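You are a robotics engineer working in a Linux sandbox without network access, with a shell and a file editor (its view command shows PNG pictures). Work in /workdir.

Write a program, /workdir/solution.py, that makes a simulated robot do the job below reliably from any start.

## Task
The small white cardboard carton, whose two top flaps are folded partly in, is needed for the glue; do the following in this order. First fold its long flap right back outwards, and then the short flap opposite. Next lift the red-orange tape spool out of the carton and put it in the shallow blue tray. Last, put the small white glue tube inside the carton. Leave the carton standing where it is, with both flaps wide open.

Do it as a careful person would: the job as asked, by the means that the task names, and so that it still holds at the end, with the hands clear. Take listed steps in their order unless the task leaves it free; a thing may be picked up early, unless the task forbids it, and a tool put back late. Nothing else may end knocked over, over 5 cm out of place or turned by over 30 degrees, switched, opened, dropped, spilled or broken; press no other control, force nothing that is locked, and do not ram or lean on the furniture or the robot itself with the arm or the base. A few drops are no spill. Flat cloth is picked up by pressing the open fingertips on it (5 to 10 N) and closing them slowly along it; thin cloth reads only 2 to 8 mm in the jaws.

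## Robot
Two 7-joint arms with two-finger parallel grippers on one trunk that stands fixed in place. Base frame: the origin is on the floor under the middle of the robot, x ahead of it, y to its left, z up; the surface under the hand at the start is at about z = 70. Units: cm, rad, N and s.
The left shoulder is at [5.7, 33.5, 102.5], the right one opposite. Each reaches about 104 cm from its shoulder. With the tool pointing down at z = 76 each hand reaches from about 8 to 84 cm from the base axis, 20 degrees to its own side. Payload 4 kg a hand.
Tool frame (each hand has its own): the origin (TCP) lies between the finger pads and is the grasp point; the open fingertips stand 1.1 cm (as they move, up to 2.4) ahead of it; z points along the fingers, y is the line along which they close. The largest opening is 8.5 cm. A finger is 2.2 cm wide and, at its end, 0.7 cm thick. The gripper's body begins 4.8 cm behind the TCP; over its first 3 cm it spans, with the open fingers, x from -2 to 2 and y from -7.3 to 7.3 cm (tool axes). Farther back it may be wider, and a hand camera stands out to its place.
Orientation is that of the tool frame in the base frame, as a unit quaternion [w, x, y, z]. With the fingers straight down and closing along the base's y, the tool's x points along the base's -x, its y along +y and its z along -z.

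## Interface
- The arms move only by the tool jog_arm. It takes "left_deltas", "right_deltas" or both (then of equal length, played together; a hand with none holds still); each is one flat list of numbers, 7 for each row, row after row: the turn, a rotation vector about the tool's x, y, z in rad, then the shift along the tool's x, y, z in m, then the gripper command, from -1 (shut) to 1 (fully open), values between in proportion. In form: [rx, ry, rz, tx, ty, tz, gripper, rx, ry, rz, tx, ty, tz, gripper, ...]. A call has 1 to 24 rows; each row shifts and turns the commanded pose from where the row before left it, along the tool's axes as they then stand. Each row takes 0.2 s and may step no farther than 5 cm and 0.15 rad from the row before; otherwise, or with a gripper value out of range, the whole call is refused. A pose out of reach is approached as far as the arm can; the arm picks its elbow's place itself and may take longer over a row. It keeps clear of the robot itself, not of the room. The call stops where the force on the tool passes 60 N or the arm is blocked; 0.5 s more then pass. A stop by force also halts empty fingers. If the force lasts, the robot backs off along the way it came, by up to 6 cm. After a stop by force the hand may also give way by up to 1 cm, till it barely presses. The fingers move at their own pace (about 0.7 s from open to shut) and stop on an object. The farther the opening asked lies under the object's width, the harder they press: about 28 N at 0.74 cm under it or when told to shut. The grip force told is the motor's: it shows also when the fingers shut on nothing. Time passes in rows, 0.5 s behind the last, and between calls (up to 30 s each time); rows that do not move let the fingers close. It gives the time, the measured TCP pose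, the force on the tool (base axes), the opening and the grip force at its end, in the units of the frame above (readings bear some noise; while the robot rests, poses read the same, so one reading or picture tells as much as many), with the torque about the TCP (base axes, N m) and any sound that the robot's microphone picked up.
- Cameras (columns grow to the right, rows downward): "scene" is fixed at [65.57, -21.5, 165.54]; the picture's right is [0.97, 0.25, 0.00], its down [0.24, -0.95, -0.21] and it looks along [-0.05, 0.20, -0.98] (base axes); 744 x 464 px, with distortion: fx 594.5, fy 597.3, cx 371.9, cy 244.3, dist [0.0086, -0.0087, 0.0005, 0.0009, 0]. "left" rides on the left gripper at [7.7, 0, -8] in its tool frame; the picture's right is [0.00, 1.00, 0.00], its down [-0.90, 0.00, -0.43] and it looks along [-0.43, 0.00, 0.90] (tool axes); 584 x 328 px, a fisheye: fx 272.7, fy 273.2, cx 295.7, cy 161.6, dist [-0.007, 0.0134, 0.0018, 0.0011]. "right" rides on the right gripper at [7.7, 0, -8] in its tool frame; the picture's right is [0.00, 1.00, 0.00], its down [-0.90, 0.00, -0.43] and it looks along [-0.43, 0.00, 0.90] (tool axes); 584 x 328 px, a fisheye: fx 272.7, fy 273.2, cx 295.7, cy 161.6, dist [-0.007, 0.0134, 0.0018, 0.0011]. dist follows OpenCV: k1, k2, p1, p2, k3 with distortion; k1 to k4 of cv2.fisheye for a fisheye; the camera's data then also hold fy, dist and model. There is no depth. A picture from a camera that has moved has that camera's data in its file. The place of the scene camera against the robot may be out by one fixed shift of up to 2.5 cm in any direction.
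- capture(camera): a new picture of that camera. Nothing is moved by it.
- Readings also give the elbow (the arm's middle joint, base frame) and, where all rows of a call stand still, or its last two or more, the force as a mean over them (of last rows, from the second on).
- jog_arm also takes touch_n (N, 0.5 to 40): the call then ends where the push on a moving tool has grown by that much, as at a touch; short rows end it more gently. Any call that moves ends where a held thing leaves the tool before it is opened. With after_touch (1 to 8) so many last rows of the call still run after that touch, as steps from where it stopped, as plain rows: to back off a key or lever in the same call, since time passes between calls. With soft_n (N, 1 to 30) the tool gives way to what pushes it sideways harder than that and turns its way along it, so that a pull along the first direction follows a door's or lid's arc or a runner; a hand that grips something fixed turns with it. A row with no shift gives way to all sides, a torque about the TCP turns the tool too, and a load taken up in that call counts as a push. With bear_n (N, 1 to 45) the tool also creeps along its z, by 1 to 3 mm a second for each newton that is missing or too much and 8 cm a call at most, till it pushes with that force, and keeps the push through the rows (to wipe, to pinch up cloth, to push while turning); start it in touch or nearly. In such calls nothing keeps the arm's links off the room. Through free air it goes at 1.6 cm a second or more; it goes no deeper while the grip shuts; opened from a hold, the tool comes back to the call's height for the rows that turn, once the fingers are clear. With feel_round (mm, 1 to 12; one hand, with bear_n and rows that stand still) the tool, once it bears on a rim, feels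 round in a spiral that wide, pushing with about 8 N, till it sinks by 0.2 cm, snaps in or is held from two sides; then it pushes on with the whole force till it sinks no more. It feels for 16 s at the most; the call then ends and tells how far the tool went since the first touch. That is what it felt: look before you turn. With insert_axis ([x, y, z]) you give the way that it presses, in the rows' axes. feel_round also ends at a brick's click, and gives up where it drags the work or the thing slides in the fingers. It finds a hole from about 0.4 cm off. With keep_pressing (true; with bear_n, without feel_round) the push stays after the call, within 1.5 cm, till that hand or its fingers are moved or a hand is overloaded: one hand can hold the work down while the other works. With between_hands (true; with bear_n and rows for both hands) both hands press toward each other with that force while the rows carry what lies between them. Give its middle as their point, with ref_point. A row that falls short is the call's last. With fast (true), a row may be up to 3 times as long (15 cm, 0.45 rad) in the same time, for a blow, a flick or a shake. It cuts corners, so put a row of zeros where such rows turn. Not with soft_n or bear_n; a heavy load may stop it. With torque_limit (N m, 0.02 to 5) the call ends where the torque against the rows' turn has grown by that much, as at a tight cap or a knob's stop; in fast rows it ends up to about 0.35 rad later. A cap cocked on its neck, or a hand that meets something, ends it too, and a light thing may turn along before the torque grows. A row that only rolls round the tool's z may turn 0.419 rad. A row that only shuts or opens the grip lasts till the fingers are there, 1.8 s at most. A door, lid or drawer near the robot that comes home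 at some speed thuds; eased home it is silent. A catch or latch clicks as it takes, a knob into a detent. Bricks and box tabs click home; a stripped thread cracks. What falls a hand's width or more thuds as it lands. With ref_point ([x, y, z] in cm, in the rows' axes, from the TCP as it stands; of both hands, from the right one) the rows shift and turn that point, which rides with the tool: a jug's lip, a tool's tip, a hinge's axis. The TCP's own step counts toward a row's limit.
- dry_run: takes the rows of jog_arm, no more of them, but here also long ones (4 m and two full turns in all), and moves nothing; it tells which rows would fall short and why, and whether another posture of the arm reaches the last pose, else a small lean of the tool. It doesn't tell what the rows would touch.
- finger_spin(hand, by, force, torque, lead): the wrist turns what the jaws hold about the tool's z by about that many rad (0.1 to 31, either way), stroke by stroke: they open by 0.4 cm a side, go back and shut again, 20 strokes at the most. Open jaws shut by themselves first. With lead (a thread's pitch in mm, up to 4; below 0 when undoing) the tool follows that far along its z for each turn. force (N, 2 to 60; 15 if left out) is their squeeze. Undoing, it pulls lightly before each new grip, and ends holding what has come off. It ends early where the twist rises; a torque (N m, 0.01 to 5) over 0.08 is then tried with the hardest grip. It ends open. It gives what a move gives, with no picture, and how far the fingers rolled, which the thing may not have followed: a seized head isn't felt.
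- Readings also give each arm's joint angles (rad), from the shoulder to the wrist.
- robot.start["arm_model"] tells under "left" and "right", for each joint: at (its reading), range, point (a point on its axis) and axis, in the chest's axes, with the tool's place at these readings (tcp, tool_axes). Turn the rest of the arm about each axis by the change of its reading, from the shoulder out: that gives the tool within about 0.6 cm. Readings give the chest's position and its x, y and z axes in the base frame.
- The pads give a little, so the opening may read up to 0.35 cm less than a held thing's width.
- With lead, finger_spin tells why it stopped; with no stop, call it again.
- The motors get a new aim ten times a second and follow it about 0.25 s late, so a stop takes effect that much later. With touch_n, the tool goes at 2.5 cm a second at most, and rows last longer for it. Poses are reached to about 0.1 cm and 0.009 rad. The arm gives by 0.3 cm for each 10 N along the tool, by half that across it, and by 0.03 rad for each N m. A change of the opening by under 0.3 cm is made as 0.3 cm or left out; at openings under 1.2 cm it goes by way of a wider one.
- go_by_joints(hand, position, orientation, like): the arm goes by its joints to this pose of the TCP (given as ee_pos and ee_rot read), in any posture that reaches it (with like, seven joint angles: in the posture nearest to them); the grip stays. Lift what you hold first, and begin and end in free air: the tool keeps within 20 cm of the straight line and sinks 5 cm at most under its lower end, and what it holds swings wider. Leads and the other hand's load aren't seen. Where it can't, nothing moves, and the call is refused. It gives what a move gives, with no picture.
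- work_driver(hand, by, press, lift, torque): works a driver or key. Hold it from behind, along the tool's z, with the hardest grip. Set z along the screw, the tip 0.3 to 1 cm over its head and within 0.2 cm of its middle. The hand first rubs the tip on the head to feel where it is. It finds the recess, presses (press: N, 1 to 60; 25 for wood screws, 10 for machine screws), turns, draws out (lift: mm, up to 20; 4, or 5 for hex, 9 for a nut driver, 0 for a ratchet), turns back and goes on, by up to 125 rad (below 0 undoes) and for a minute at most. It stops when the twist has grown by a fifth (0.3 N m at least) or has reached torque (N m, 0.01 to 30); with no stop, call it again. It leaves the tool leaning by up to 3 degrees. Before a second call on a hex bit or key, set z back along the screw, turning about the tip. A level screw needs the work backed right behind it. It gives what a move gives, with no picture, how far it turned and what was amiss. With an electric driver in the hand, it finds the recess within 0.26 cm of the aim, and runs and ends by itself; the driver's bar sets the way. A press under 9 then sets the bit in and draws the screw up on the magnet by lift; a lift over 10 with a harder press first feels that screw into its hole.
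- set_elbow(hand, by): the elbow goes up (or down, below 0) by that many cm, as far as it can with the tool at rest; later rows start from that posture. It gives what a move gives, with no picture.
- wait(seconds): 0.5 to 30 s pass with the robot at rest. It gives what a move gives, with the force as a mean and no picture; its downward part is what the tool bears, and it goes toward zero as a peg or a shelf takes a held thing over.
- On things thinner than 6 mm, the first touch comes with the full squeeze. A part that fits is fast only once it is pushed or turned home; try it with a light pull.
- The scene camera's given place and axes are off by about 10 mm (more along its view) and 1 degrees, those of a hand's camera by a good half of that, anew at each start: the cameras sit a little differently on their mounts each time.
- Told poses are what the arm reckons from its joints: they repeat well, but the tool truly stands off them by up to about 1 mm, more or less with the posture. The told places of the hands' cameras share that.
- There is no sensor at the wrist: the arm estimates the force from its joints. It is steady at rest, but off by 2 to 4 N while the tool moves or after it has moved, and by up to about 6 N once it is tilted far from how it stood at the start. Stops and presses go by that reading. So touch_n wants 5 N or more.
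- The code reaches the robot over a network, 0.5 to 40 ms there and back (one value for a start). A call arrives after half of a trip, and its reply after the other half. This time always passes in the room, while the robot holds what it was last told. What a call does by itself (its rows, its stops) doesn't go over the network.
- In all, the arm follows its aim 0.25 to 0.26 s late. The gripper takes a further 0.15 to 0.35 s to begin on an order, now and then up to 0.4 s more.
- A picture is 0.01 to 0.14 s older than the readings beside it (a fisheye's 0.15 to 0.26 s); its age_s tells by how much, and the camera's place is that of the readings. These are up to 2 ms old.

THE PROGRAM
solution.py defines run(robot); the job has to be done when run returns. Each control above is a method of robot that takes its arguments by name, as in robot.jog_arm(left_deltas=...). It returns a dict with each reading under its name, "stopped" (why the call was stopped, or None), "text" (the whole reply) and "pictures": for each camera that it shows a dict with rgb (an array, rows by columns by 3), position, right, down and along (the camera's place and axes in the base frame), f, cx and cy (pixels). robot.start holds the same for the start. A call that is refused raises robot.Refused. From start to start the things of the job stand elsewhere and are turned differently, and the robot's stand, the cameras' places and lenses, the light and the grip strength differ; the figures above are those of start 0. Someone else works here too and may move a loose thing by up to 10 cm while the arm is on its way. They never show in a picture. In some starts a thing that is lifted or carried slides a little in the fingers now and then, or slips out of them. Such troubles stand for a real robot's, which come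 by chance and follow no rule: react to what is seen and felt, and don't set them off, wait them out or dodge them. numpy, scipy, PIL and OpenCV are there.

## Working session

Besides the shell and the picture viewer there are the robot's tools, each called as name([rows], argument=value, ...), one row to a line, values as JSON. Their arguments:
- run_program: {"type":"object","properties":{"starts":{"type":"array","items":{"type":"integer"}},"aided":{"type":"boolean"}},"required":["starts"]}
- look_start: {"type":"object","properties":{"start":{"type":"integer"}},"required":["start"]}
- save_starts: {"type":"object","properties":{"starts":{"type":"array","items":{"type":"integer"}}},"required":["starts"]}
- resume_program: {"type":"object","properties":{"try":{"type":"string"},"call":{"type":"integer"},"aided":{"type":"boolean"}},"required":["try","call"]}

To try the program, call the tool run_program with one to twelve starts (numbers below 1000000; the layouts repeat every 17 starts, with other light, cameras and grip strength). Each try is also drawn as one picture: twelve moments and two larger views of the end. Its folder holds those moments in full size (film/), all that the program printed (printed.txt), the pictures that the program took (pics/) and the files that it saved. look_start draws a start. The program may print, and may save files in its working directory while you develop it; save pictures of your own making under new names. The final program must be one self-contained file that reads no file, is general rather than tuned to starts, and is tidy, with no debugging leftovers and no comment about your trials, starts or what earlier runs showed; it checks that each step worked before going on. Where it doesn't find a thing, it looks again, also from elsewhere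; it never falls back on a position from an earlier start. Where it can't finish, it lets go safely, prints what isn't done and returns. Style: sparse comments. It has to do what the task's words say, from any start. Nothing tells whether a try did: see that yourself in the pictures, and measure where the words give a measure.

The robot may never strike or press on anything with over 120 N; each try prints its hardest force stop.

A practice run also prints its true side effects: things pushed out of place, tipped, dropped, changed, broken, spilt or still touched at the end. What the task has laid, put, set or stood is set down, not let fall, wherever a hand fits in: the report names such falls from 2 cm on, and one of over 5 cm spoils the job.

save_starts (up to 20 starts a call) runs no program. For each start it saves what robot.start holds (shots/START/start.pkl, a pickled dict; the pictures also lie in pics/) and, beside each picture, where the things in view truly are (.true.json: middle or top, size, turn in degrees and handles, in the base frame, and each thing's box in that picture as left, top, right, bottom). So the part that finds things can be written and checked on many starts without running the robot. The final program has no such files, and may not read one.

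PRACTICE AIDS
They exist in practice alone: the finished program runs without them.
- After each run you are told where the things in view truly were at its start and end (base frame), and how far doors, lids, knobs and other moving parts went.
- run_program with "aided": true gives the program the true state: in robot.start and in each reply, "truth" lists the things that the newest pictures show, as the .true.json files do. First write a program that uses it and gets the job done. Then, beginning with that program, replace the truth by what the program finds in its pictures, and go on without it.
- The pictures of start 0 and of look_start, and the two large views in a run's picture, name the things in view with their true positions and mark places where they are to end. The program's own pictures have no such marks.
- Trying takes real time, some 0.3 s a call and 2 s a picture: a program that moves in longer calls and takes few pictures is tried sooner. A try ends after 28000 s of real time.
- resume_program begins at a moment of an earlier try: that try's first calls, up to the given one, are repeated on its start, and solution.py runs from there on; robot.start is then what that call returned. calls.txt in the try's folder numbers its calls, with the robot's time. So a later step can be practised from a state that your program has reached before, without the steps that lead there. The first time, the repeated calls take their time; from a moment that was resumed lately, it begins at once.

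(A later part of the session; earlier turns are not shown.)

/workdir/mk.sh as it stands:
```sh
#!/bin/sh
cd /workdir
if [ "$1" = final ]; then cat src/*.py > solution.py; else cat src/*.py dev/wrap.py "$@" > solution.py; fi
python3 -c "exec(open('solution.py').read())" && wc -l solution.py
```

```bash
cd /workdir && cat src/10_geom.py src/20_view.py src/30_things.py
```

```text
"""Open the carton's flaps, move the tape spool to the blue tray, lay the glue tube in the carton.

Lengths are in cm and angles in rad. Things are found with the hand cameras, whose
mounts are first calibrated on the fingers that they see.
"""
from copy import copy
from dataclasses import dataclass, field, replace
from functools import cached_property, partial
from itertools import chain

import cv2
import numpy as np
from scipy import ndimage
from scipy.spatial.transform import Rotation

rad = np.radians
X, Y, UP = np.eye(3)
DOWN = np.diag([-1., 1., -1.])
TABLE = 70.0
AREA = (35, 100), (-70, 70)

SHOULDER = {'left': np.array([6., 33., 102.5]), 'right': np.array([6., -33., 102.5])}
HAND_LENGTH = 30.95
STRETCH = 73.3
WIDE = 8.5
CRUISE = 18.0
POSTS = (72, 22), (72, -22), (60, 2), (80, -2), (56, 45), (56, -45), (76, 42), (76, -42)
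FINGER_EDGES = [((-1.1, 0.05, -3.4), (-1.1, 0.05, -0.7), 27), ((-0.6, 0.047, 0), (0.6, 0.047, 0), 15),
                ((1.0, 0.1, -0.185), (1.0, 0.52, -0.18), 14), ((0.7, 1.393, -1.3), (0.7, 1.393, -3.1), 18),
                ((1.3, 2.35, -4.66), (1.3, 2.65, -4.66), 10), ((1.3, 3.084, -5.2), (1.3, 2.962, -6.2), 12)]

BOX_L, BOX_W, BOX_H = 7.64, 5.1, 4.15
FLAP_NAME, FLAP_SIDE, FLAP_LENGTH = ('long flap', 'short flap'), (1, -1), (6.25, 4.02)
FLAP_TAPER = 0.03, 0.43
FOLDED_IN, FOLDED_OUT, WIDE_OPEN = rad(125), rad(4), rad(16)
MOUTH = 3.62, 2.39, 4.12
SPOOL_R, HOLE_R, SPOOL_H, FLANGE = 2.25, 1.2, 2.6, 0.27
LEANING, ON_EDGE = rad(14), rad(62)
TRAY_L, TRAY_W, TRAY_H = 19.0, 13.0, 2.4
TUBE_L, TUBE_W = 6.2, 1.2
TUBE_STATIONS = -3.1, -2.2, -1., 1.5, 1.7, 2.2, 2.3, 3.1
TUBE_RADII = (0.7, 0.62, 0.61, 0.6, 0.33, 0.33, 0.19, 0.12), (0.08, 0.33, 0.54, 0.6, 0.33, 0.33, 0.19, 0.12)
CAN_H = 14.0
CARRY, CARRY_LOW = BOX_H + 1.25, TRAY_H + 1.1
STRAY, SHADE = 14.0, 10.0
GAIN = {'white': 1.3, 'light': 4., 'orange': 3.}


class Failed(Exception):
    pass


def wrap(a):
    return (a + np.pi) % (2 * np.pi) - np.pi


def unit(v):
    return v / np.linalg.norm(v, axis=-1, keepdims=True)


def turn(v):
    return Rotation.from_rotvec(v).as_matrix()


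def heading(a):
    return np.array([np.cos(a), np.sin(a), 0.])


def azimuth(v):
    return np.arctan2(v[1], v[0])


def flat(v):
    return np.array([v[0], v[1], 0.])


def at_height(p, h):
    return np.array([p[0], p[1], TABLE + h])


def tool(yaw, lean=(0, 0, 0)):
    return turn(lean) @ turn(yaw * UP) @ DOWN


def yaw_and_lean(R):
    axis = np.cross(-UP, R[:, 2])
    s = np.linalg.norm(axis)
    lean = axis / s * np.arctan2(s, -R[2, 2]) if s > 1e-9 else np.zeros(3)
    return azimuth((turn(-lean) @ R @ DOWN)[:, 0]), lean


def lean_sine(R):
    return np.hypot(*R[:2, 2])


def apart(p, q):
    return np.linalg.norm((p - q)[..., :2], axis=-1)


def tip_ahead(opening):
    """How far the fingertips stand ahead of the TCP."""
    return np.sqrt(5.75 ** 2 - (opening / 2 - 0.65) ** 2) - 3.37


def lattice(*axes):
    return np.stack(np.meshgrid(*axes, indexing='ij'), -1)


def along_edge(a, b, count, margin=0.3):
    """Rows of (point, direction) on a straight edge."""
    a, b = np.asarray(a, float), np.asarray(b, float)
    length = np.linalg.norm(b - a)
    s = np.linspace(margin, length - margin, count)[:, None]
    d = (b - a) / length
    return np.hstack([a + s * d, 0 * s + d])


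def finger_parts(opening):
    """Corner points of the convex parts of both fingers, in the tool frame."""
    h, t = opening / 2, tip_ahead(opening)
    knee = np.array([6.2, -8.7]) if opening > 7 else np.array([5.6, -7.0])
    outlines = [(1.1, [(h, t), (h + .65, t), (h, t - 3.8), (h + .65, t - 3.8)]),
                (0.7, [(h + .6, t - .6), (h + 1.35, t - .7), (h + 1.35, t - 4), (h + .6, t - 4)]),
                (1.4, [(h, t - 4), (h + 1.3, t - 3.8), (h + 3.0, t - 4.5), knee + (1.2, 0),
                       (0.7, -8), (max(h - 1.8, 0), t - 6)])]
    return [np.array([(x, s * y, z) for y, z in outline for x in (-half, half)])
            for half, outline in outlines for s in (1, -1)]


class View:
    """A hand camera's picture, with the tool pose at which it was taken."""

    def __init__(self, picture, tcp, R, opening, held=None):
        self.tcp, self.R, self.opening, self.held = tcp, R, opening, held
        self.focal = np.array([picture['f'], picture.get('fy', picture['f'])])
        self.centre = np.array([picture['cx'], picture['cy']])
        self.dist = np.asarray(picture['dist'], float)[:4]
        axes = np.array([picture[k] for k in ('right', 'down', 'along')], float).T
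        self.told = np.r_[R.T @ (picture['position'] - tcp), Rotation.from_matrix(R.T @ axes).as_rotvec()]
        self.mount = self.told

        rgb = cv2.GaussianBlur(np.asarray(picture['rgb'], np.float32), (0, 0), 0.7) + 2
        grey, coolness = rgb.mean(2), rgb[..., 2] / rgb[..., 0]
        self.lens = ndimage.binary_erosion(cv2.blur(grey, (5, 5)) > 6, iterations=4)
        bright = grey > np.median(grey[self.lens])
        table = bright & (coolness < 1.13 * np.percentile(coolness[bright], 20))
        r, g, b = np.moveaxis(rgb / np.median(rgb[table], 0), -1, 0)
        self.light = (r + g + b) / 3
        self.blue = (b > 1.65 * r) & (g > 1.15 * r)
        white = np.where(self.blue, 0, cv2.GaussianBlur(b - r, (0, 0), 0.7).clip(-0.2, 0.5) / 0.1)
        fringe = ndimage.binary_dilation(self.blue, iterations=4)
        self.white = np.where(fringe, ndimage.grey_opening(white, size=6), white)
        self.orange = np.maximum(r - 1.25 * g, 0)
        self.pale = np.where(fringe, 0, np.log(np.minimum(r, b)))

    @property
    def eye(self):
        return self.tcp + self.R @ self.mount[:3]

    def from_tool(self, points, mount=None):
        mount = self.mount if mount is None else mount
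        c = (points - mount[:3]) @ turn(mount[3:])
        r = np.hypot(c[..., 0], c[..., 1]) + 1e-12
        t = np.arctan2(r, c[..., 2])
        bent = t * np.polyval([*self.dist[::-1], 1], np.minimum(t, 1.4) ** 2)
        return c[..., :2] * (bent / r)[..., None] * self.focal + self.centre

    def project(self, points):
        return self.from_tool((points - self.tcp) @ self.R)

    def cover(self, tool_points):
        pairs = (tool_points[:, None] + tool_points[None]).reshape(-1, 3) / 2
        hull = cv2.convexHull(np.clip(self.from_tool(pairs), -2000, 2000).astype(np.int32))
        return cv2.fillConvexPoly(np.zeros(self.light.shape, np.uint8), hull, 1) > 0

    def unhidden(self, parts):
        hidden = ndimage.binary_dilation(np.any([self.cover(p) for p in parts], 0), iterations=4)
        return (self.lens & ~hidden).astype(np.float32)

    @cached_property
    def clear(self):
        """Where neither the gripper nor its load hides the room."""
        return self.unhidden(finger_parts(self.opening) + ([] if self.held is None else [self.held]))

    def without(self, faces):
        """The same view, with these faces in the room counted as hiding it."""
        view = copy(self)
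        view.clear = self.clear * self.unhidden([(face - self.tcp) @ self.R for face in faces])
        return view

    def in_shade(self):
        """The same view, with narrow bright things counted as white: in shade they lose their tint."""
        view, size = copy(self), int(2.2 * self.focal[0] / (self.eye[2] - TABLE))
        view.white = np.maximum(5 * ndimage.white_tophat(self.pale, size) - 0.45, 0)
        return view

    def from_above(self, image, height, cell):
        """The image laid out on a level plane over the table, zero where it isn't seen."""
        grid = lattice(np.arange(*AREA[0], cell), np.arange(*AREA[1], cell), [TABLE + height])[:, :, 0]
        return grid, sample(image * self.clear, self.project(grid))


def sample(image, uv):
    return ndimage.map_coordinates(image.astype(np.float32, copy=False), [uv[..., 1], uv[..., 0]], order=1)


def pixels_and_normals(project, edges):
    uv = project(edges[..., :3])
    t = unit(project(edges[..., :3] + 0.02 * edges[..., 3:]) - uv + 1e-9)
    return uv, np.stack([-t[..., 1], t[..., 0]], -1)


def nearest_rise(image, uv, normal, span):
    """The strongest rise near each pixel along its normal: how far off, and how high."""
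    s = np.arange(-span - 3, span + 3.01, 0.5)
    profile = sample(image, uv[:, None] + s[:, None] * normal[:, None])
    slope = np.maximum(8 * ndimage.gaussian_filter1d(profile, 1.4, axis=1, order=1), 0)
    peak = (slope >= np.roll(slope, 1, 1)) & (slope >= np.roll(slope, -1, 1)) & (abs(s) <= span)
    k = np.argmax(peak * np.sqrt(slope) * np.exp(-0.5 * (s / span) ** 2), 1).clip(1, len(s) - 2)
    a, b, c = (slope[np.arange(len(k)), k + d] for d in (-1, 0, 1))
    return s[k] + 0.25 * np.clip((a - c) / np.minimum(a - 2 * b + c, -1e-9), -1, 1), b * peak.any(1)


def refine(model, guess, sigma, spans):
    """Fit parameters with a zero-mean prior, so that the model's edges lie on rises in the pictures.

    model(params) lists (image, pixels, normals, weights).
    """
    params, free = np.array(guess, float), np.flatnonzero(sigma)
    stiff = np.asarray(sigma, float)[free] ** -2

    def pixels(p):
        return np.vstack([part[1] for part in model(p)])
    for span in spans:
        parts = model(params)
        uv, normal, seen = (np.concatenate([part[k] for part in parts]) for k in (1, 2, 3))
        miss, height = np.hstack([nearest_rise(*part[:3], span) for part in parts])
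        weight = seen * np.minimum(height, 1) ** 2
        J = np.stack([np.sum((pixels(params + 1e-3 * e) - uv) * normal, 1) for e in np.eye(len(params))[free]], 1) * 1e3
        step = np.zeros(len(free))
        for _ in range(8):
            w = weight / (1 + ((miss - J @ step) / (0.25 * span)) ** 2)
            step = np.linalg.solve(J.T * w @ J + np.diag(stiff), J.T * w @ miss - stiff * params[free])
        params[free] += step
    return params


def finger_edges(opening):
    """Outline edges of the open fingers, directed so that their normals point out of them."""
    h, t = opening / 2, tip_ahead(opening)
    edges = []
    for side in (1, -1):
        for a, b, count in FINGER_EDGES:
            a, b = ([x, side * (h + y), t + z] for x, y, z in ((b, a) if side > 0 else (a, b)))
            edges.append(along_edge(a, b, count, 0))
    return np.vstack(edges)


def calibrate(views):
    """The camera's place on the tool that puts the fingers where the pictures show them."""
    told = views[0].told
    pairs = [(v, finger_edges(v.opening)) for v in views]
    shifts = lattice(*[np.arange(-1.65, 1.66, 0.15)] * 3).reshape(-1, 3)
    score = 0
    for v, edges in pairs[-2:]:
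        uv, normal = pixels_and_normals(lambda p: v.from_tool(p - shifts[:, None], told), edges[None, ::3])
        dim = np.log(cv2.GaussianBlur(v.light, (0, 0), 1.5).clip(0.15, 0.8))
        score += (sample(dim, uv + 3 * normal) - sample(dim, uv - 3 * normal)).clip(-0.7, 0.7).mean(1)

    def model(change):
        return [(v.light / 0.25, *pixels_and_normals(lambda p: v.from_tool(p, told + change), e), np.ones(len(e)))
                for v, e in pairs]
    guess = np.r_[shifts[np.argmax(score)], 0, 0, 0]
    return told + refine(model, guess, [0.5] * 3 + [0.008] * 3, (7, 4, 2.5, 2, 2))


@dataclass
class Thing:
    """A pose; p is the middle of a spool or tube, and of the underside of a carton or tray."""
    p: np.ndarray
    R: np.ndarray
    flaps: np.ndarray = field(default_factory=lambda: np.zeros(2))
    match: float = 0.

    @property
    def axis(self):
        return self.R[:, 0]

    @property
    def across(self):
        return self.R[:, 1]

    @property
    def yaw(self):
        return azimuth(self.axis)

    @property
    def tilt(self):
        return np.arccos(min(abs(self.R[2, 2]), 1))

    def world(self, points):
        return self.p + np.asarray(points) @ self.R.T

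    def local(self, points):
        return (points - self.p) @ self.R

    def nudged(self, d):
        return Thing(self.world(d[:3]), self.R @ turn(d[3:6]), self.flaps + d[6:])


def flap_direction(k, angle):
    return np.array([0, FLAP_SIDE[k] * np.cos(angle), np.sin(angle)])


def rectangle(half_x, half_y, z):
    return np.array([(half_x, half_y, z), (-half_x, half_y, z), (-half_x, -half_y, z), (half_x, -half_y, z)])


def carton_faces(carton):
    """The corners of the floor, the four walls and the two flaps."""
    low, high = (rectangle(BOX_L / 2, BOX_W / 2, z) for z in (0, BOX_H))
    faces = [low] + [[low[k - 1], low[k], high[k], high[k - 1]] for k in range(4)]
    for k in (0, 1):
        a, b = high[2 * k:2 * k + 2]
        reach, taper = FLAP_LENGTH[k] * flap_direction(k, carton.flaps[k]), FLAP_TAPER[k] * unit(b - a)
        faces.append([a, b, b + reach - taper, a + reach + taper])
    return np.array(faces)


def first_hit(faces, eye, points):
    """Where the rays from the eye through the points first meet a face, as a share of the way."""
    corners, rays = faces - eye, points - eye
    sides = np.einsum('nk,fck->nfc', rays, np.cross(corners, np.roll(corners, -1, 1)))
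    normal = np.cross(faces[:, 1] - faces[:, 0], faces[:, 3] - faces[:, 0])
    t = np.sum(corners[:, 0] * normal, 1) / (rays @ normal.T + 1e-9)
    return np.where((t > 0) & (np.all(sides >= 0, 2) | np.all(sides <= 0, 2)), t, np.inf).min(1)


def border(corners, count=12):
    return np.vstack([along_edge(a, b, count) for a, b in zip(corners, np.roll(corners, -1, 0))])


def carton_outline(carton, eye):
    """(channel, edges, seen) for the silhouette and for the inner rim."""
    faces = carton_faces(carton)
    edges = np.vstack([border(face) for face in faces[1:]])
    points = edges[:, :3]
    side = 0.2 * unit(np.cross(points - eye, edges[:, 3:]))
    inward = 1. * np.isfinite(first_hit(faces, eye, points + side)) - np.isfinite(first_hit(faces, eye, points - side))
    edges[:, 3:] *= inward[:, None]
    rim = border(rectangle(*MOUTH))
    open_above = np.all([first_hit(faces, eye, rim[:, :3] * scale) > 0.995 for scale in (1, (0.85, 0.8, 1))], 0)
    return [('white', edges, (inward != 0) & (first_hit(faces, eye, points) > 0.99)), ('light', rim, open_above)]


def circle(radius, z, sense):
    out = np.array([heading(a) for a in np.arange(0, 2 * np.pi, np.pi / 18)])
    return np.hstack([radius * out + z * UP, sense * np.cross(out, UP)])


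def spool_outline(spool, eye):
    """The upper flange of a spool that lies flat; the spool's z is its axis."""
    edges = np.vstack([circle(SPOOL_R, SPOOL_H / 2, 1), circle(HOLE_R, SPOOL_H / 2, -1)])
    return [('orange', edges, np.ones(len(edges), bool))]


def tilted_spool_outline(spool, eye):
    """The upper parts of both flanges."""
    rims = circle(SPOOL_R, 0, 1)[:, :3]
    front, edges, seen = unit(rims) @ eye > SPOOL_R + 0.3 * abs(eye[2]), [], []
    back = unit(rims) @ eye < SPOOL_R
    for end in (1, -1):
        faced = end * eye[2] > SPOOL_H / 2
        edges.append(circle(SPOOL_R, end * SPOOL_H / 2, end if faced else -end))
        edges.append(circle(SPOOL_R, end * (SPOOL_H / 2 - FLANGE), end))
        seen += [back if faced else front, front]
    edges = np.vstack(edges)
    return [('orange', edges, np.hstack(seen) & (spool.world(edges[:, :3])[:, 2] > spool.p[2] + 0.4))]


def tube_outline(tube, eye, roll):
    """The tube's x runs from the crimp to the nozzle; roll is the crimp's turn out of the level."""
    side, crimp = unit(np.cross(X, -eye)), np.array([0, np.cos(roll), np.sin(roll)])
    facing = crimp @ side
    x = np.r_[np.linspace(-2.8, 1.2, 9), 1.8, 2.0, 2.35, 2.5, 2.65, 2.8, 2.95]
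    wide, thin = (np.interp(x, TUBE_STATIONS, radii) for radii in TUBE_RADII)
    spine, out = np.outer(x, X), np.outer(np.hypot(wide * facing, thin * np.sqrt(1.001 - facing ** 2)), side)
    edges = [np.hstack([spine + s * out, 0 * spine + s * X]) for s in (1, -1)]
    edges += [along_edge(x * X + (y + 0.04) * side, x * X + (y - 0.04) * side, count, 0)
              for x, y, count in ((3.12, 0, 4), (1.57, 0.46, 2), (1.57, -0.46, 2))]
    half = np.copysign(0.5, facing) * crimp
    edges = np.vstack(edges + [along_edge(-3.17 * X - half, -3.17 * X + half, 6, 0)])
    return [('white', edges, (edges[:, 0] > -3) | (abs(facing) > 0.5))]


def seen_edges(view, thing, outline):
    parts = []
    for channel, edges, visible in outline(thing, thing.local(view.eye)):
        uv, normal = pixels_and_normals(lambda p: view.project(thing.world(p)), edges)
        parts.append((getattr(view, channel) * GAIN[channel], uv, normal, visible * (sample(view.clear, uv) > 0.9)))
    return parts


def agreement(view, thing, outline):
    """The share of the outline that the picture shows, where at least two thirds should be in sight."""
    matched = seen = 0
    for image, uv, normal, weight in seen_edges(view, thing, outline):
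        miss, height = nearest_rise(image, uv, normal, 3)
        matched += np.sum(weight * (abs(miss) < 1.6) * np.clip(2 * height - 0.4, 0, 1))
        seen += weight.sum()
    visible = sum(part[2].sum() for part in outline(thing, thing.local(view.eye)))
    return matched / max(seen, 0.66 * visible, 1)


def fit(views, thing, outline, sigma, spans=(8, 5, 3, 2, 2)):
    """sigma: how far the thing may be off along and about its own axes, and at its two flaps."""
    def model(d):
        return [part for v in views for part in seen_edges(v, thing.nudged(d), outline)]
    thing = thing.nudged(refine(model, np.zeros(8), sigma, spans))
    return replace(thing, match=np.mean([agreement(v, thing, outline) for v in views]))


def best_shift(view, thing, outline, reach, cell):
    """The level shift at which the outline's first part best parts inside from outside, and its score."""
    channel, edges, seen = outline(thing, thing.local(view.eye))[0]
    shifts = lattice(*[np.arange(-reach, reach + 0.01, cell)] * 2, [0]).reshape(-1, 3)
    edges = edges[seen][::1 + seen.sum() // 60]
    normal = pixels_and_normals(lambda p: view.project(thing.world(p)), edges)[1]
    uv = view.project(thing.world(edges[:, :3]) + shifts[:, None])
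    gap = 0.8 * cell * view.focal[0] / np.linalg.norm(view.eye - thing.p) * normal
    image = getattr(view, channel)
    rise = (sample(image, uv + gap) - sample(image, uv - gap)).clip(-1, 1.5) * sample(view.clear, uv)
    score = rise.mean(1)
    return score.max(), replace(thing, p=thing.p + shifts[np.argmax(score)])


def rectangles(grid, image, length, width, margin, count, pool, near, within):
    """The places and turns at which a rectangle stands out most from what is beside it."""
    cell = grid[1, 0, 0] - grid[0, 0, 0]
    n = int((np.hypot(length, width) / 2 + 2 * margin) / cell) + 1
    offsets = lattice(*[np.arange(-n, n + 1) * cell] * 2, [0])[:, :, 0]
    yaws, scores = rad(np.arange(0, 180, 7.5)), []
    for yaw in yaws:
        u, v = offsets @ heading(yaw), offsets @ heading(yaw + np.pi / 2)
        along, across = abs(u) < length / 2, abs(v) < width / 2
        zones = [along & across] + [inside & (abs(s * w - half - 0.7 * margin) < margin / 2) for s in (1, -1)
                                    for w, half, inside in ((u, length / 2, across), (v, width / 2, along))]
        means = [cv2.filter2D(image, -1, np.float32(z / z.sum()), borderType=cv2.BORDER_CONSTANT) for z in zones]
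        scores.append(means[0] - pool(means[1:], 0))
    best, found = np.where(apart(grid, near) < within, np.max(scores, 0), -np.inf), []
    for _ in range(count):
        i, j = np.unravel_index(np.argmax(best), best.shape)
        found.append(Thing(grid[i, j], turn(yaws[np.argmax([s[i, j] for s in scores])] * UP), match=best[i, j]))
        best[apart(grid, grid[i, j]) < 0.7 * length] = -np.inf
    return found
```

```bash
cd /workdir && cat src/40_find.py src/50_hand.py src/55_plans.py; cat dev/res.py; cat dev/wrap.py
```

```text
def find_tray(view):
    grid, blue = view.from_above(2. * view.blue - 1, 0.75 * TRAY_H, 0.5)
    tray = rectangles(grid, blue, TRAY_L, TRAY_W, 2., 1, np.mean, view.tcp, 60)[0]
    inside = np.all(abs(tray.local(grid)[..., :2]) < (TRAY_L / 2 - 1, TRAY_W / 2 - 1), -1)
    seen = blue[inside][abs(blue[inside]) > 0.9]
    if apart(tray.p, view.tcp) < 42 and len(seen) > 0.3 * inside.sum() and np.mean(seen > 0) > 0.7:
        return replace(tray, p=at_height(tray.p, 0), match=len(seen) / inside.sum())


def fit_carton(view, carton):
    return fit([view], carton, carton_outline, [1, 1, 0, 0, 0, 0.1, 0.05, 0.05])


def with_best_flaps(view, carton):
    """Each flap at the angle whose outline the picture shows best."""
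    def score(c):
        return sum(np.sum(seen * ((sample(image, uv + 2.5 * n) - sample(image, uv - 2.5 * n)).clip(0, 1) - 0.6))
                   for image, uv, n, seen in seen_edges(view, c, carton_outline))
    for k in (0, 1):
        options = [np.where(np.arange(2) == k, a, carton.flaps) for a in rad(np.arange(0, 176, 4))]
        carton = max((replace(carton, flaps=f) for f in options), key=score)
    return carton


def find_carton(view, flaps, near=None, any_way=False):
    """The best fit for the carton with flaps at about these angles; tried first where it was last seen."""
    def settled(carton, reach, cell):
        return fit_carton(view, best_shift(view, carton, carton_outline, reach, cell)[1])

    def best():
        return max(found, key=lambda c: c.match * (apart(c.p, middle) < within))
    found, yaws = [], rad(np.arange(0, 360, 10))
    middle, within = (view.tcp, 38) if near is None else (near.p, STRAY)
    if not any_way:
        found, yaws = [settled(replace(near, flaps=flaps), 1.5, 0.5)], near.yaw + rad(np.arange(-70, 71, 10))
        if best().match < 0.85:
            found.append(fit_carton(view, with_best_flaps(view, best())))
    if any_way or best().match < 0.8:
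        across = BOX_W + np.maximum(np.cos(flaps), 0) @ FLAP_LENGTH
        grid, white = view.from_above((view.white * (view.light > 0.5)).clip(-0.5, 2), BOX_H, 0.5)
        for spot in rectangles(grid, white, max(0.8 * across, BOX_L), BOX_L, 2., 3, np.mean, middle, within + 3):
            turns = [Thing(at_height(spot.p, 0), turn(a * UP), flaps) for a in yaws]
            ranked = sorted((best_shift(view, c, carton_outline, 5.6, 0.7) for c in turns), key=lambda e: -e[0])
            found += [settled(c, 0.7, 0.35) for _, c in ranked[:4]]
            if best().match > 0.8:
                break
        if any_way:
            found.append(settled(replace(best(), R=turn(np.pi * UP) @ best().R), 2., 0.4))
        if best().match < 0.85:
            found.append(fit_carton(view, with_best_flaps(view, best())))
    return replace(best(), match=best().match * (apart(best().p, middle) < within))


def fit_tube(view, spot, yaw, roll):
    slope, outline = (0.57 - 0.65 * np.sin(roll)) / 4.6, partial(tube_outline, roll=roll)
    turns = [Thing(at_height(spot, 0.57 - 1.5 * slope), turn((yaw + a) * UP) @ turn(-slope * Y))
             for a in rad(np.arange(-15, 16, 5))]
    tube = max((best_shift(view, t, outline, 1.65, 0.15) for t in turns), key=lambda e: e[0])[1]
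    return fit([view], tube, outline, [0.4, 0.2, 0, 0, 0, 0.08, 0, 0], (4, 3, 2))


def find_tubes(view, near, within):
    """What may be the tube; a match counts only as far as there is plain table round it."""
    grid, white = view.from_above(view.white.clip(-1.5, 1.5), 0.5, 0.25)
    found = []
    for spot in rectangles(grid, white, TUBE_L - 1.2, TUBE_W - 0.2, 1., 4, np.max, near, within):
        ways = [fit_tube(view, spot.p, spot.yaw + a, roll) for a in (0, np.pi) for roll in rad([0, 55, 90, 125])]
        tube = max(ways, key=lambda t: t.match)
        ring = view.project(tube.world(border(rectangle(TUBE_L / 2 + 0.8, TUBE_W / 2 + 0.7, 0))[:, :3]))
        tint = sample(view.white, ring[sample(view.clear, ring) > 0.9])
        plain = np.sum(abs(tint - np.median(np.r_[tint, 0]).clip(-0.8, 0.4)) < 1.1) / max(len(tint), 0.6 * len(ring))
        found.append(replace(tube, match=tube.match * plain ** 2))
        if found[-1].match > 0.85:
            break
    return found


def tube_inside(view, carton):
    """Whether a bright, yellowish ridge runs along the carton's floor."""
    uv = view.project(carton.world(lattice(np.arange(-2.6, 2.61, 0.1), np.arange(-2.3, 2.31, 0.1), [0.6])[:, :, 0]))
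    light = sample(view.light, uv).clip(0.05)
    floor = cv2.GaussianBlur(np.log(light) - sample(view.white, uv) / light / 8, (0, 0), 1.5)
    ridge = floor[:, 7:-7] - np.maximum(floor[:, :-14], floor[:, 14:])
    return np.percentile(ridge.max(1), 70) > 0.12


def resting_spool(p, axis):
    height = SPOOL_R * np.hypot(*axis[:2]) + SPOOL_H / 2 * abs(axis[2])
    level = heading(azimuth(axis) + np.pi / 2)
    return Thing(at_height(p, height + 0.1), np.array([level, np.cross(axis, level), axis]).T)


def find_spool(view, near, within, can, least=0.55):
    """The spool, flat or else at any tilt, no farther than `within` from a place."""
    def best(spot, axes, outline, sigma):
        placed = [best_shift(view, resting_spool(spot, a), outline, 2.4, 0.2) for a in axes]
        ranked = sorted(placed, key=lambda e: -e[0])
        return max((fit([view], s, outline, sigma, (5, 3, 2, 2)) for _, s in ranked[:5]), key=lambda s: s.match)
    grid, orange = view.from_above(view.orange.clip(0, 0.5), SPOOL_H, 0.25)
    orange = cv2.GaussianBlur(orange, (0, 0), 6) * (apart(grid, near) < within)
    tilts = [UP * np.cos(t) + heading(a) * np.sin(t) for t in rad([25, 45, 67, 90]) for a in rad(np.arange(0, 360, 20))]
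    for _ in range(6):
        if orange.max() < 0.005:
            return None
        spot = grid[np.unravel_index(np.argmax(orange), orange.shape)]
        orange[apart(grid, spot) < 5] = 0
        sight = np.linspace(spot, view.eye, 30)
        if np.any(apart(sight[sight[:, 2] < TABLE + CAN_H, None], can) < 4):
            continue
        level = best(spot, [UP], spool_outline, [1, 1, 0.05, 0, 0, 0, 0, 0])
        tilted = best(spot, tilts, tilted_spool_outline, [1, 0.2, 0.2, 0.3, 0.3, 0, 0, 0])
        spool = level if level.match > max(tilted.match - 0.3, least) else tilted
        if spool.match > least:
            return spool


def find_can(view):
    """Points over the table where the top of the red can may be."""
    grid, red = view.from_above(view.orange > 0.1, CAN_H / 2, 1.)
    return grid[(red > 0.5) & (cv2.blur(red, (5, 5)) > 0.17)] + CAN_H / 2 * UP


class Hand:
    def __init__(self, robot, side):
        self.robot, self.side = robot, side
        self.shoulder = SHOULDER[side]
        self.sign = 1 if side == 'left' else -1
        self.read(robot.start)
        self.opening = min(self.width, WIDE)
        self.load = None
        self.mount = None
        self.finger_views = []

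    def read(self, reply):
        w, x, y, z = reply[self.side + '_ee_rot']
        self.p = np.array(reply[self.side + '_ee_pos'], float)
        self.R = Rotation.from_quat([x, y, z, w]).as_matrix()
        self.width = reply[self.side + '_grip_width']
        self.roll = reply[self.side + '_joint angles'][6]
        self.stopped = reply.get('stopped')

    @property
    def yaw(self):
        return yaw_and_lean(self.R)[0]

    @property
    def holding(self):
        return self.width > self.opening + 0.25

    def facing(self, p, direction):
        """The yaw that lays the tool's x along a line through p, the camera away from the shoulder."""
        return azimuth(direction * np.copysign(1, direction @ (self.shoulder - p)))

    def stretch(self, p, R):
        return np.linalg.norm(p - HAND_LENGTH * R[:, 2] - self.shoulder, axis=-1).max()

    def leaned(self, points, R, ahead=0., axis=None, limit=STRETCH - 1):
        """R, leaned just so far that the tool's point `ahead` of the TCP reaches all the points."""
        towards = np.cross(unit(flat(np.reshape(points, (-1, 3)).mean(0) - self.shoulder)), UP)
        axis = towards if axis is None else axis * np.copysign(1, axis @ towards)
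        options = [turn(a * axis) @ R for a in rad(np.arange(0, 55, 0.5))]
        needs = np.array([self.stretch(points - ahead * Q[:, 2], Q) for Q in options])
        return options[np.argmin(np.maximum(needs, limit))]

    def jog(self, rows, **options):
        grip = 2 * self.opening / WIDE - 1
        deltas = [float(v) for row in rows for v in (*row, grip)]
        self.read(self.robot.jog_arm(**{self.side + '_deltas': deltas}, **options))

    def follow(self, poses, step=4., **options):
        """Pass through the poses on straight lines; tells whether the last one was reached."""
        rows, aims, p, R = [], [], self.p, self.R
        for q, Q in poses:
            spin = Rotation.from_matrix(R.T @ Q).as_rotvec()
            n = int(max(np.linalg.norm(q - p) / step, np.linalg.norm(spin) / 0.14)) + 1
            for k in range(n):
                rows.append([*spin / n, *(q - p) @ R @ turn(spin * k / n) / n / 100])
                aims.append((p + (q - p) * (k + 1) / n, R @ turn(spin * (k + 1) / n)))
            p, R = q, Q
        for k in range(0, len(rows), 24):
            self.jog(rows[k:k + 24], **options)
            p, R = aims[k:k + 24][-1]
            twist = Rotation.from_matrix(self.R.T @ R).magnitude()
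            if self.stopped or np.linalg.norm(self.p - p) > 0.8 or twist > 0.06:
                return False
        return True

    def go(self, p, R=None, step=4., **options):
        return self.follow([(p, self.R if R is None else R)], step, **options)

    def settle(self, p, R):
        for _ in range(3):
            if np.linalg.norm(self.p - p) < 0.07 and Rotation.from_matrix(self.R.T @ R).magnitude() < 0.01:
                return True
            self.go(p, R, step=1.)
        return np.linalg.norm(self.p - p) < 0.2

    def glide(self, p, R, step=4.):
        """A straight move in free air that turns the way the last joint allows and leans as the reach needs."""
        (yaw, lean), (new_yaw, new_lean) = yaw_and_lean(self.R), yaw_and_lean(R)
        forearm = azimuth(p - HAND_LENGTH * R[:, 2] - self.shoulder) - self.sign * 0.2
        change = wrap(new_yaw - yaw)
        change += 2 * np.pi * np.round((wrap(new_yaw - forearm - np.pi) + self.sign * self.roll - change) / (2 * np.pi))
        n = int(max(np.linalg.norm(p - self.p) / step, (abs(change) + np.linalg.norm(new_lean - lean)) / 0.13)) + 1
        poses = [(self.p + (p - self.p) * t, tool(yaw + change * t, lean + (new_lean - lean) * t))
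                 for t in np.arange(1, n) / n]
        return self.follow([(q, self.leaned(q, Q, limit=STRETCH)) for q, Q in poses] + [(p, R)], step + 0.1)

    def travel(self, p, R):
        """Go with an empty hand over whatever stands on the table."""
        if np.linalg.norm(flat(p - self.p)) > 8 or abs(wrap(yaw_and_lean(R)[0] - self.yaw)) > 0.6:
            for q, Q in ((self.p, self.R), (p, R)):
                if q[2] < TABLE + CRUISE - 1:
                    above = at_height(q, CRUISE)
                    self.glide(above, self.leaned(above, Q))
        if not (self.glide(p, R) or self.glide(p, R) or self.by_joints(p, R)):
            raise Failed(f'the {self.side} hand cannot get to {np.round(p)}')

    def by_joints(self, p, R):
        above = at_height(p, max(p[2] - TABLE, CRUISE + 6))
        x, y, z, w = Rotation.from_matrix(self.leaned(above, R)).as_quat()
        self.rise(CRUISE + 6)
        try:
            self.read(self.robot.go_by_joints(hand=self.side, position=above.tolist(), orientation=[w, x, y, z]))
        except self.robot.Refused:
            return False
        return self.glide(p, R)

    def rise(self, height):
        above = at_height(self.p, max(height, self.p[2] - TABLE))
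        return self.go(above, self.leaned(above, self.R, limit=STRETCH), step=3.)

    def grip(self, opening):
        self.opening = float(np.clip(opening, 0, WIDE))
        self.jog([[0] * 6])

    def press(self, p, step=0.3):
        """Move slowly to p, unless something is touched first."""
        return self.go(p, step=step, touch_n=6)

    def poke(self, places, yaw, **options):
        """Lower the shut fingertips towards the first place, then move them as the others lie from it."""
        R = self.leaned(np.array(places), tool(yaw), tip_ahead(0))
        start = places[0] - tip_ahead(0) * R[:, 2]
        self.opening = 0.
        self.travel(at_height(start, 9.5), R)
        self.press(start)
        for place in places[1:]:
            self.go(self.p + place - places[0], step=0.5, **options)
        self.rise(11)

    def look(self):
        self.read(self.robot.wait(seconds=0.5))
        picture = self.robot.capture(camera=self.side)['pictures'][self.side]
        view = View(picture, self.p, self.R, min(self.width, WIDE), self.load)
        if self.width > WIDE - 0.15 and len(self.finger_views) < 5:
            self.finger_views.append(view)
            self.mount = calibrate(self.finger_views)
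        view.mount = view.told if self.mount is None else self.mount
        return view

    def look_at(self, target, yaw, distance):
        R = self.leaned(target, tool(yaw), distance)
        self.opening = WIDE
        self.travel(target - distance * R[:, 2], R)
        return self.look()

    def park(self):
        home = np.array([42., 42. * self.sign, TABLE + 28])
        if np.linalg.norm(self.p - home) > 2:
            self.travel(home, tool(self.sign * np.pi / 2))


def fold_path(hand, carton, k):
    """The tool's turn, and the places by which the shut fingertips sweep a flap outwards."""
    out, length = FLAP_SIDE[k] * carton.across, FLAP_LENGTH[k]
    hinge = carton.p + out * BOX_W / 2 + UP * BOX_H
    tip, depth = tip_ahead(0), 0.55 + 0.11 * length
    R = hand.leaned(hinge + length * np.array([out, UP, 0.8 * UP - 0.8 * out]), tool(hand.facing(carton.p, out)), tip)
    corners = lattice([-1.1, 1.1], [-0.62, 0.62], [tip]).reshape(-1, 3) @ R.T
    finger = unit(R[:, 2] - carton.axis * (R[:, 2] @ carton.axis))
    path = []
    for a in np.linspace(carton.flaps[k], FOLDED_OUT, 18):
        radial, normal = out * np.cos(a) + UP * np.sin(a), out * np.sin(a) - UP * np.cos(a)
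        if finger @ normal > 0:
            p = hinge + (length - depth) * radial - corners[np.argmax(corners @ normal)]
        else:
            p = hinge + length * radial + depth * finger - corners[np.argmax(corners @ out)]
        path.append(p - carton.axis * ((p + tip * R[:, 2] - hinge) @ carton.axis))
    return R, [path[0] - 0.7 * out] + path


def astride_spool(hand, carton, lean=0.):
    """The tool's turn for the gaps between the spool and the carton's end walls, and the arm's stretch there."""
    R, tip = tool(hand.facing(carton.p, carton.across)) @ turn(lean * Y), carton.p + 1.5 * UP
    R = hand.leaned(tip, R, tip_ahead(4.5), R[:, 1], STRETCH)
    return R, hand.stretch(tip - tip_ahead(4.5) * R[:, 2], R)


def clearance(obstacles, tip, R, opening):
    """How far the obstacles stay from the gripper and its camera as they come down along the tool's z."""
    x, y, z = ((obstacles - tip) @ R).T
    half_width = np.interp(-z, [3.8, 4, 6.5, 7], [1.1, 1.4, 1.4, 2])
    half_span = opening / 2 + np.interp(-z, [0, 0.6, 3.8, 4.5, 7], [0.65, 1.35, 1.35, 3, 5])
    gripper = np.max([abs(x) - half_width, abs(y) - half_span, z], 0)
    camera = np.max([abs(x - 6) - 6, abs(y) - 4, z + 7], 0)
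    return min(gripper.min(), camera.min())


def best_grasp(hand, obstacles, options, opening):
    """Of (tip, R, cost) options, the one with room round it and with the least lean."""
    def cost(option):
        tip, R, extra = option
        room = min(clearance(obstacles, tip, R, opening), 0.7)
        return extra + lean_sine(R) + 2 * abs(R[2, 1]) - room
    reached = [(tip, hand.leaned(tip, R, tip_ahead(opening), limit=STRETCH - 0.3), extra) for tip, R, extra in options]
    return min(reached, key=cost)[:2]


def spool_grasps(hand, spool):
    """The width of the spool in the jaws, and the ways to take it: round the tape, or on edge by its faces."""
    if spool.tilt < LEANING:
        towards = azimuth(hand.shoulder - spool.p)
        return 4.3, [(spool.p - 0.2 * UP, tool(towards + a), 0.1 * abs(a)) for a in rad(np.arange(-90, 90, 10))]
    level = np.cross(spool.R[:, 2], UP)
    width, height, along = (SPOOL_H, 0.9, level) if spool.tilt > ON_EDGE else (4.3, -0.2, np.cross(level, UP))
    R = tool(hand.facing(spool.p, along))
    return width, [(spool.p + height * UP, R @ turn(a * Y), 0.) for a in rad(np.arange(0, 31, 5))]


def tube_grasps(tube, yaw, cost=0.):
    return [(at_height(tube.world(shift * X), 0.15 + abs(roll)), tool(yaw) @ turn(roll * X), cost + 0.25 * abs(shift))
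            for shift in np.arange(-1.2, 1.21, 0.4) for roll in rad([0, -6, 6, -12, 12])]


def way_in(carton, hand, start):
    """Places that lead from start to over the carton by its near end, over neither flap."""
    x, y, _ = carton.local(start)
    end = np.copysign(BOX_L / 2 + 4.2, carton.local(hand.shoulder)[0])
    reach = BOX_W / 2 + np.array(FLAP_LENGTH) + 2.5
    corner = [carton.world([end, np.clip(y, -reach[1], reach[0]), 0])] if x / end < 1 else []
    return corner + [carton.world([end, 0, 0])]


_init = Job.__init__
def _i(s, robot):
    _init(s, robot); s.flaps = np.array([0.05, 0.05])
    for h in s.hands: h.finger_views = []
Job.__init__ = _i
_survey = Job.survey
def _s(s):
    _survey(s); s.can = s.can[apart(s.can, s.tray.p) > 16]
Job.survey = _s


import builtins, pickle, inspect, traceback, time as _time
LOG = []
def dev(*a): builtins.print(*a, file=open('dev.txt', 'a'))
def _where():
    return '/'.join([f.function for f in inspect.stack(0)[2:] if f.function in vars(Job) or f.function in ('look_closely', 'poke')][::-1][-3:])
class Spy:
    def __init__(s, robot): s.r = robot; s.start = robot.start; s.Refused = robot.Refused; s.last = robot.start; s.n = 0
    def __getattr__(s, k):
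        f = getattr(s.r, k)
        def g(**kw):
            r = f(**kw); s.n += 1
            if k == 'capture':
                side = kw['camera']
                LOG.append(dict(side=side, pic=r['pictures'][side], reply={a: b for a, b in s.last.items() if a not in ('pictures', 'truth')}, truth=r.get('truth'), tag=_where()))
                dev('LOOK', len(LOG) - 1, 'call', s.n, s.last['clock'], side, _where(), np.array(s.last[side + '_ee_pos']))
            else:
                s.last = r
                if r.get('stopped'): dev('   STOP call', s.n, _where(), r['stopped'][:90], np.array(r['left_ee_pos']), np.array(r['right_ee_pos']))
            return r
        return g
def _show(t):
    if isinstance(t, list): return ' | '.join(_show(x) for x in sorted(t, key=lambda x: -x.match)[:2])
    if not isinstance(t, Thing): return str(t)
    return '%s yaw %.0f tilt %.0f m %.2f' % (t.p, np.degrees(t.yaw), np.degrees(np.arccos(min(1, abs(t.R[2, 2])))), t.match) + (' flaps %s' % np.degrees(t.flaps).round() if t.flaps.any() else '')
def _trace(name):
    f = globals()[name]
    def g(*a, **k):
        r = f(*a, **k); dev('    ', name, _show(r)); return r
    globals()[name] = g
for _n in ('find_carton', 'find_tray', 'find_spool', 'find_tubes', 'tube_inside'): _trace(_n)
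_grip = Hand.grip
def _g(h, o):
    _grip(h, o); dev('     grip', o, '->', h.width, h.p, 'lean %.0f' % np.degrees(np.arcsin(min(1, lean_sine(h.R)))))
Hand.grip = _g
_run = run
def run(robot):
    np.set_printoptions(precision=2, suppress=True)
    robot = Spy(robot)
    try: _run(robot)
    except Exception: dev(traceback.format_exc()); raise
    finally:
        dev('END', robot.last['clock'], 'calls', robot.n, 'looks', len(LOG))
        pickle.dump(LOG, open('log.pkl', 'wb'))
```

```bash
cd /workdir && ./mk.sh dev/res.py
```

```text
1313 solution.py
```

resume_program(try="041_start8", call=370, aided=true)

```text
start 8: the program ran to its end; ended at 682 s after 119 calls; force stops 0; side effects: tape spool tipped; picture: runs/042_start8/film.png
truly, at the start (base frame, cm): white box lid middle [68.0, 0.7, 76.8], turned to 125.0 degrees (shut 175.0, open 0.0); white box flap middle [68.0, -1.4, 75.9], turned to -125.0 degrees (shut -170.0, open 0.0); orange tape spool middle [68.0, 0.0, 71.4], turned -90.0 degrees; board tray top [69.2, -30.8, 70.2], turned 153.0 degrees; white glue tube middle [52.0, 22.7, 70.5], turned -29.0 degrees; white card box middle [68.0, 0.0, 72.1], turned 0.0 degrees; blue board tray middle [69.2, -30.8, 71.2], turned 153.0 degrees; narrow charger lead tip middle [79.3, -44.3, 70.3], turned 179.0 degrees; wide charger lead tip middle [85.9, -41.8, 70.3], turned 135.0 degrees; steel alcohol dish middle [63.2, -60.2, 71.6], turned -90.0 degrees; gold phone back cover middle [100.9, -21.8, 96.1], turned -147.0 degrees; stripped phone frame middle [99.0, -11.2, 95.3], turned -106.0 degrees; dark phone frame middle [102.1, -24.2, 95.5], turned -152.0 degrees; foil tape strip middle [98.5, -7.1, 95.2], turned -106.0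 degrees
truly, at the end (base frame, cm): white box lid middle [67.9, 5.6, 74.2], turned to 0.4 degrees (shut 175.0, open 0.0); white box flap middle [68.2, -4.5, 74.2], turned to -1.0 degrees (shut -170.0, open 0.0); orange tape spool middle [69.4, -31.1, 71.5], turned 19.0 degrees; board tray top [69.6, -31.1, 70.2], turned 153.0 degrees; white glue tube middle [67.6, -0.8, 70.7], turned 18.0 degrees; white card box middle [68.1, 0.0, 72.1], turned 1.0 degrees; grey scrap tray middle [51.3, -65.2, 71.2], turned -90.0 degrees; steel alcohol dish middle [63.2, -60.2, 71.6], turned -90.0 degrees; blue board tray middle [69.6, -31.1, 71.2], turned 153.0 degrees; empty red can middle [76.6, 45.4, 76.8], turned -132.0 degrees; sponge middle [63.0, -70.8, 71.6]
truly, parts that move: white box lid turns from 175 (shut) to 0 (open) degrees: 125 at the start, 0.4 to 125 on the way, 0.4 at the end; white box flap turns from -170 (shut) to 0 (open) degrees: -125 at the start, -125 to -1 on the way, -1 at the end; pliers handle turns from 0 (shut) to 38 (open) degrees: 0 at the start, 0 to 0 on the way, 0 at the end; foil tape tail turns from 0 (shut) to 100 (open) degrees: -0.2 at the start, -0.2 to -0.2 on the way, -0.2 at the end; foil tape tail turns from 0 (shut) to 100 (open) degrees: -0.2 at the start, -0.2 to -0.2 on the way, -0.2 at the end; foil tape tail turns from 0 (shut) to 100 (open) degrees: 0.2 at the start, 0.2 to 0.2 on the way, 0.2 at the end; curved tweezers arm turns from 0 (shut) to 4 (open) degrees: -0 at the start, -0 to -0 on the way, -0 at the end
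The job is done.
```

```bash
cd /workdir && cat runs/042_start8/dev.txt | cut -c1-200 | head -90
```

```text
LOOK 0 call 3 491.9 left survey [71.94 21.99 98.11]
LOOK 1 call 7 497.1 right survey [ 72.06 -22.01  97.98]
     find_tray None
     find_tray [ 69.5 -31.   70. ] yaw 150 tilt 0 m 1.00
     find_carton [68.19  0.05 70.  ] yaw 1 tilt 0 m 0.90 flaps [2. 1.]
     find_carton [68.25  0.02 70.  ] yaw 2 tilt 0 m 0.95 flaps [0. 2.]
LOOK 2 call 11 505.7 right search_carton/search/look_closely [68.17  0.03 88.05]
     find_carton [68.14  0.01 70.  ] yaw 1 tilt 0 m 0.96 flaps [1. 0.]
LOOK 3 call 15 512.6 right move_spool/spool_from_carton [68.12  0.06 79.7 ]
     find_carton [68.11  0.03 70.  ] yaw 1 tilt 0 m 0.96 flaps [1. 1.]
     find_spool [65.94  0.11 72.52] yaw -89 tilt 90 m 0.88
LOOK 4 call 18 515.7 right locate_spool/search/look_closely [68.16 -0.1  86.01]
     find_spool [65.91  0.   72.4 ] yaw -89 tilt 90 m 0.92
     find_tray [ 70. -30.  70.] yaw 150 tilt 0 m 0.65
   STOP call 20 stray_spool/lay_flat/poke stopped in row 11 (right hand): the force on the tool changed by as much as was asked; the [42.04 41.93 97.98] [67.14  0.07 76.82]
LOOK 5 call 25 526.2 right locate_spool/search/look_closely [65.91  0.   85.97]
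     find_spool [67.68 -0.04 71.4 ] yaw 90 tilt 0 m 0.97
     find_tray [ 70. -30.  70.] yaw 150 tilt 0 m 0.65
LOOK 6 call 28 529.4 right move_spool/spool_from_carton [68.06  0.01 79.72]
     find_carton [68.1   0.04 70.  ] yaw 1 tilt 0 m 0.97 flaps [1. 1.]
     find_spool [67.67 -0.06 71.4 ] yaw 90 tilt 0 m 0.93
LOOK 7 call 39 541.4 right locate_spool/search/look_closely [67.76 -0.03 86.01]
     find_spool [68.01 -0.07 71.4 ] yaw 90 tilt 0 m 0.99
     find_tray [ 70. -30.  70.] yaw 150 tilt 0 m 0.64
LOOK 8 call 42 544.1 right move_spool/spool_from_carton [68.07 -0.02 79.7 ]
     find_carton [68.11  0.03 70.  ] yaw 1 tilt 0 m 0.97 flaps [0. 0.]
     find_spool [68.02 -0.08 71.41] yaw 90 tilt 0 m 0.92
     grip 3.85 -> 3.84 [68.06 -0.02 79.69] lean 0
     grip 4.55 -> 4.56 [68.09  0.   75.17] lean 0
     grip 3.6 -> 4.23 [68.08  0.04 73.38] lean 0
LOOK 9 call 57 564.0 right move_spool/spool_to_tray [ 70.   -29.91  78.95]
     find_tray [ 69.5 -31.   70. ] yaw 150 tilt 0 m 0.53
LOOK 10 call 60 566.1 right move_spool/spool_to_tray [ 69.46 -30.89  78.87]
     find_tray [ 70. -31.  70.] yaw 158 tilt 0 m 0.62
   STOP call 62 move_spool/spool_to_tray stopped in row 10 (right hand): the force on the tool changed by as much as was asked; the [42.03 41.93 97.98] [ 69.52 -30.92  73.48]
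     grip 5.430000000000001 -> 5.47 [ 69.43 -30.89  73.46] lean 0
LOOK 11 call 67 574.6 right locate_spool/search/look_closely [ 69.62 -31.06  85.99]
     find_spool [ 69.41 -30.98  71.4 ] yaw 90 tilt 0 m 1.00
     find_tray [ 69.5 -31.   70. ] yaw 150 tilt 0 m 0.99
     find_tubes [52.1  22.75 70.4 ] yaw -30 tilt 7 m 0.90 | [74.98 47.39 70.6 ] yaw -33 tilt 1 m 0.27
     find_tubes [72.9 -3.4 70.6] yaw 81 tilt 1 m 0.33 | [ 85.07 -40.16  70.56] yaw 125 tilt 0 m 0.31
     find_tubes [72.32 11.03 70.39] yaw 55 tilt 7 m 0.11 | [74.29  4.06 70.6 ] yaw -98 tilt 1 m 0.11
LOOK 12 call 72 586.9 left locate_tube/search/look_for_tube [52.12 22.73 86.95]
     find_tubes [52.08 22.71 70.38] yaw -29 tilt 7 m 1.00
LOOK 13 call 75 590.6 left stow_tube/pick_tube [52.11 22.71 80.35]
     find_tubes [52.04 22.74 70.38] yaw -29 tilt 7 m 1.00
     grip 2.2 -> 2.24 [52.11 22.71 80.34] lean 0
     grip 0.7 -> 1.21 [52.04 22.75 72.52] lean 0
   STOP call 83 stow_tube/tube_to_carton/carry stopped in row 4 (left hand): the held thing left the tool; the commanded pose is now the  [68.18  0.11 78.15] [ 42.05 -42.04  98.04]
     grip 0.7 -> 0.68 [68.18  0.11 78.15] lean 0
LOOK 14 call 88 609.4 left stow_tube/look_for_tube [68.18  0.12 87.02]
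     find_carton [68.13  0.08 70.  ] yaw 1 tilt 0 m 0.98 flaps [-1. -1.]
     find_tubes [72.85 -3.91 70.6 ] yaw 77 tilt 1 m 0.17 | [73.06 -1.23 70.56] yaw 84 tilt 0 m 0.16
     find_tubes [73.73 -0.95 70.6 ] yaw 88 tilt 1 m 0.17 | [68.68  9.98 70.56] yaw -60 tilt 0 m 0.13
LOOK 15 call 92 620.9 left stow_tube/look_for_tube [68.24  0.12 86.99]
     find_carton [68.   -0.02 70.  ] yaw 1 tilt 0 m 0.95 flaps [-1. -1.]
     find_tubes [70.7  13.89 70.56] yaw -20 tilt 0 m 0.30 | [ 71.13 -13.17  70.56] yaw -96 tilt 0 m 0.13
     find_tubes [73.9  -0.45 70.56] yaw 82 tilt 0 m 0.27 | [74.97  4.88 70.6 ] yaw -104 tilt 1 m 0.17
LOOK 16 call 97 632.7 left stow_tube/look_for_tube [67.67  0.33 93.  ]
     find_carton [68.16  0.07 70.  ] yaw 1 tilt 0 m 0.98 flaps [-1. -2.]
     find_tubes [73.29  9.75 70.38] yaw -89 tilt 7 m 0.28 | [72.97 -2.06 70.56] yaw 78 tilt 0 m 0.21
     find_tubes [68.4   9.53 70.6 ] yaw 91 tilt 1 m 0.16 | [73.58 -1.08 70.6 ] yaw 88 tilt 1 m 0.06
     grip 0.3 -> 0.24 [64.97  0.01 76.87] lean 0
     grip 0.3 -> 0.36 [71.21  0.19 76.83] lean 2
LOOK 17 call 117 676.6 left stow_tube/tube_stowed/look_at_carton [68.12  0.14 85.03]
     find_carton [68.13  0.04 70.  ] yaw 1 tilt 0 m 1.00 flaps [-0. -1.]
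     tube_inside True
END 682.3 calls 119 looks 18
```

resume_program(try="041_start11", call=117, aided=true)

```text
start 11: the program ran to its end; ended at 295 s after 79 calls; force stops 0; side effects: none; picture: runs/043_start11/film.png
truly, at the start (base frame, cm): white box lid middle [68.0, 0.7, 76.8], turned to 125.0 degrees (shut 175.0, open 0.0); white box flap middle [68.0, -1.4, 75.9], turned to -125.0 degrees (shut -170.0, open 0.0); orange tape spool middle [68.0, 0.0, 71.4], turned -90.0 degrees; board tray top [61.9, -19.1, 70.2], turned -63.0 degrees; white glue tube middle [67.2, 23.7, 70.5], turned -59.0 degrees; white card box middle [68.0, 0.0, 72.1], turned 0.0 degrees; blue board tray middle [61.9, -19.1, 71.2], turned -63.0 degrees; empty red can middle [76.6, 45.4, 76.8], turned -132.0 degrees
truly, at the end (base frame, cm): white box lid middle [67.7, 5.2, 74.3], turned to 2.5 degrees (shut 175.0, open 0.0); white box flap middle [69.2, -4.9, 74.1], turned to 0.0 degrees (shut -170.0, open 0.0); orange tape spool middle [62.1, -19.7, 71.5], turned 90.0 degrees; board tray top [61.9, -19.3, 70.2], turned -63.0 degrees; white glue tube middle [68.4, -0.4, 70.6], turned 7.0 degrees; white card box middle [68.5, -0.4, 72.1], turned 8.0 degrees; grey scrap tray middle [51.3, -65.2, 71.2], turned -90.0 degrees; steel alcohol dish middle [63.2, -60.2, 71.6], turned -90.0 degrees; blue board tray middle [61.9, -19.3, 71.2], turned -63.0 degrees; empty red can middle [76.6, 45.4, 76.8], turned -132.0 degrees; sponge middle [63.0, -70.8, 71.6]
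truly, parts that move: white box lid turns from 175 (shut) to 0 (open) degrees: 125 at the start, 2.5 to 125 on the way, 2.5 at the end; white box flap turns from -170 (shut) to 0 (open) degrees: -125 at the start, -125 to 0 on the way, 0 at the end; pliers handle turns from 0 (shut) to 38 (open) degrees: 0 at the start, 0 to 0 on the way, 0 at the end; foil tape tail turns from 0 (shut) to 100 (open) degrees: -0.2 at the start, -0.2 to -0.2 on the way, -0.2 at the end; foil tape tail turns from 0 (shut) to 100 (open) degrees: 0.2 at the start, 0.2 to 0.2 on the way, 0.2 at the end; straight tweezers arm turns from 0 (shut) to 4 (open) degrees: -0 at the start, -0 to -0 on the way, -0 at the end; foil tape tail turns from 0 (shut) to 100 (open) degrees: -0.2 at the start, -0.2 to -0.2 on the way, -0.2 at the end
The job is done.
```

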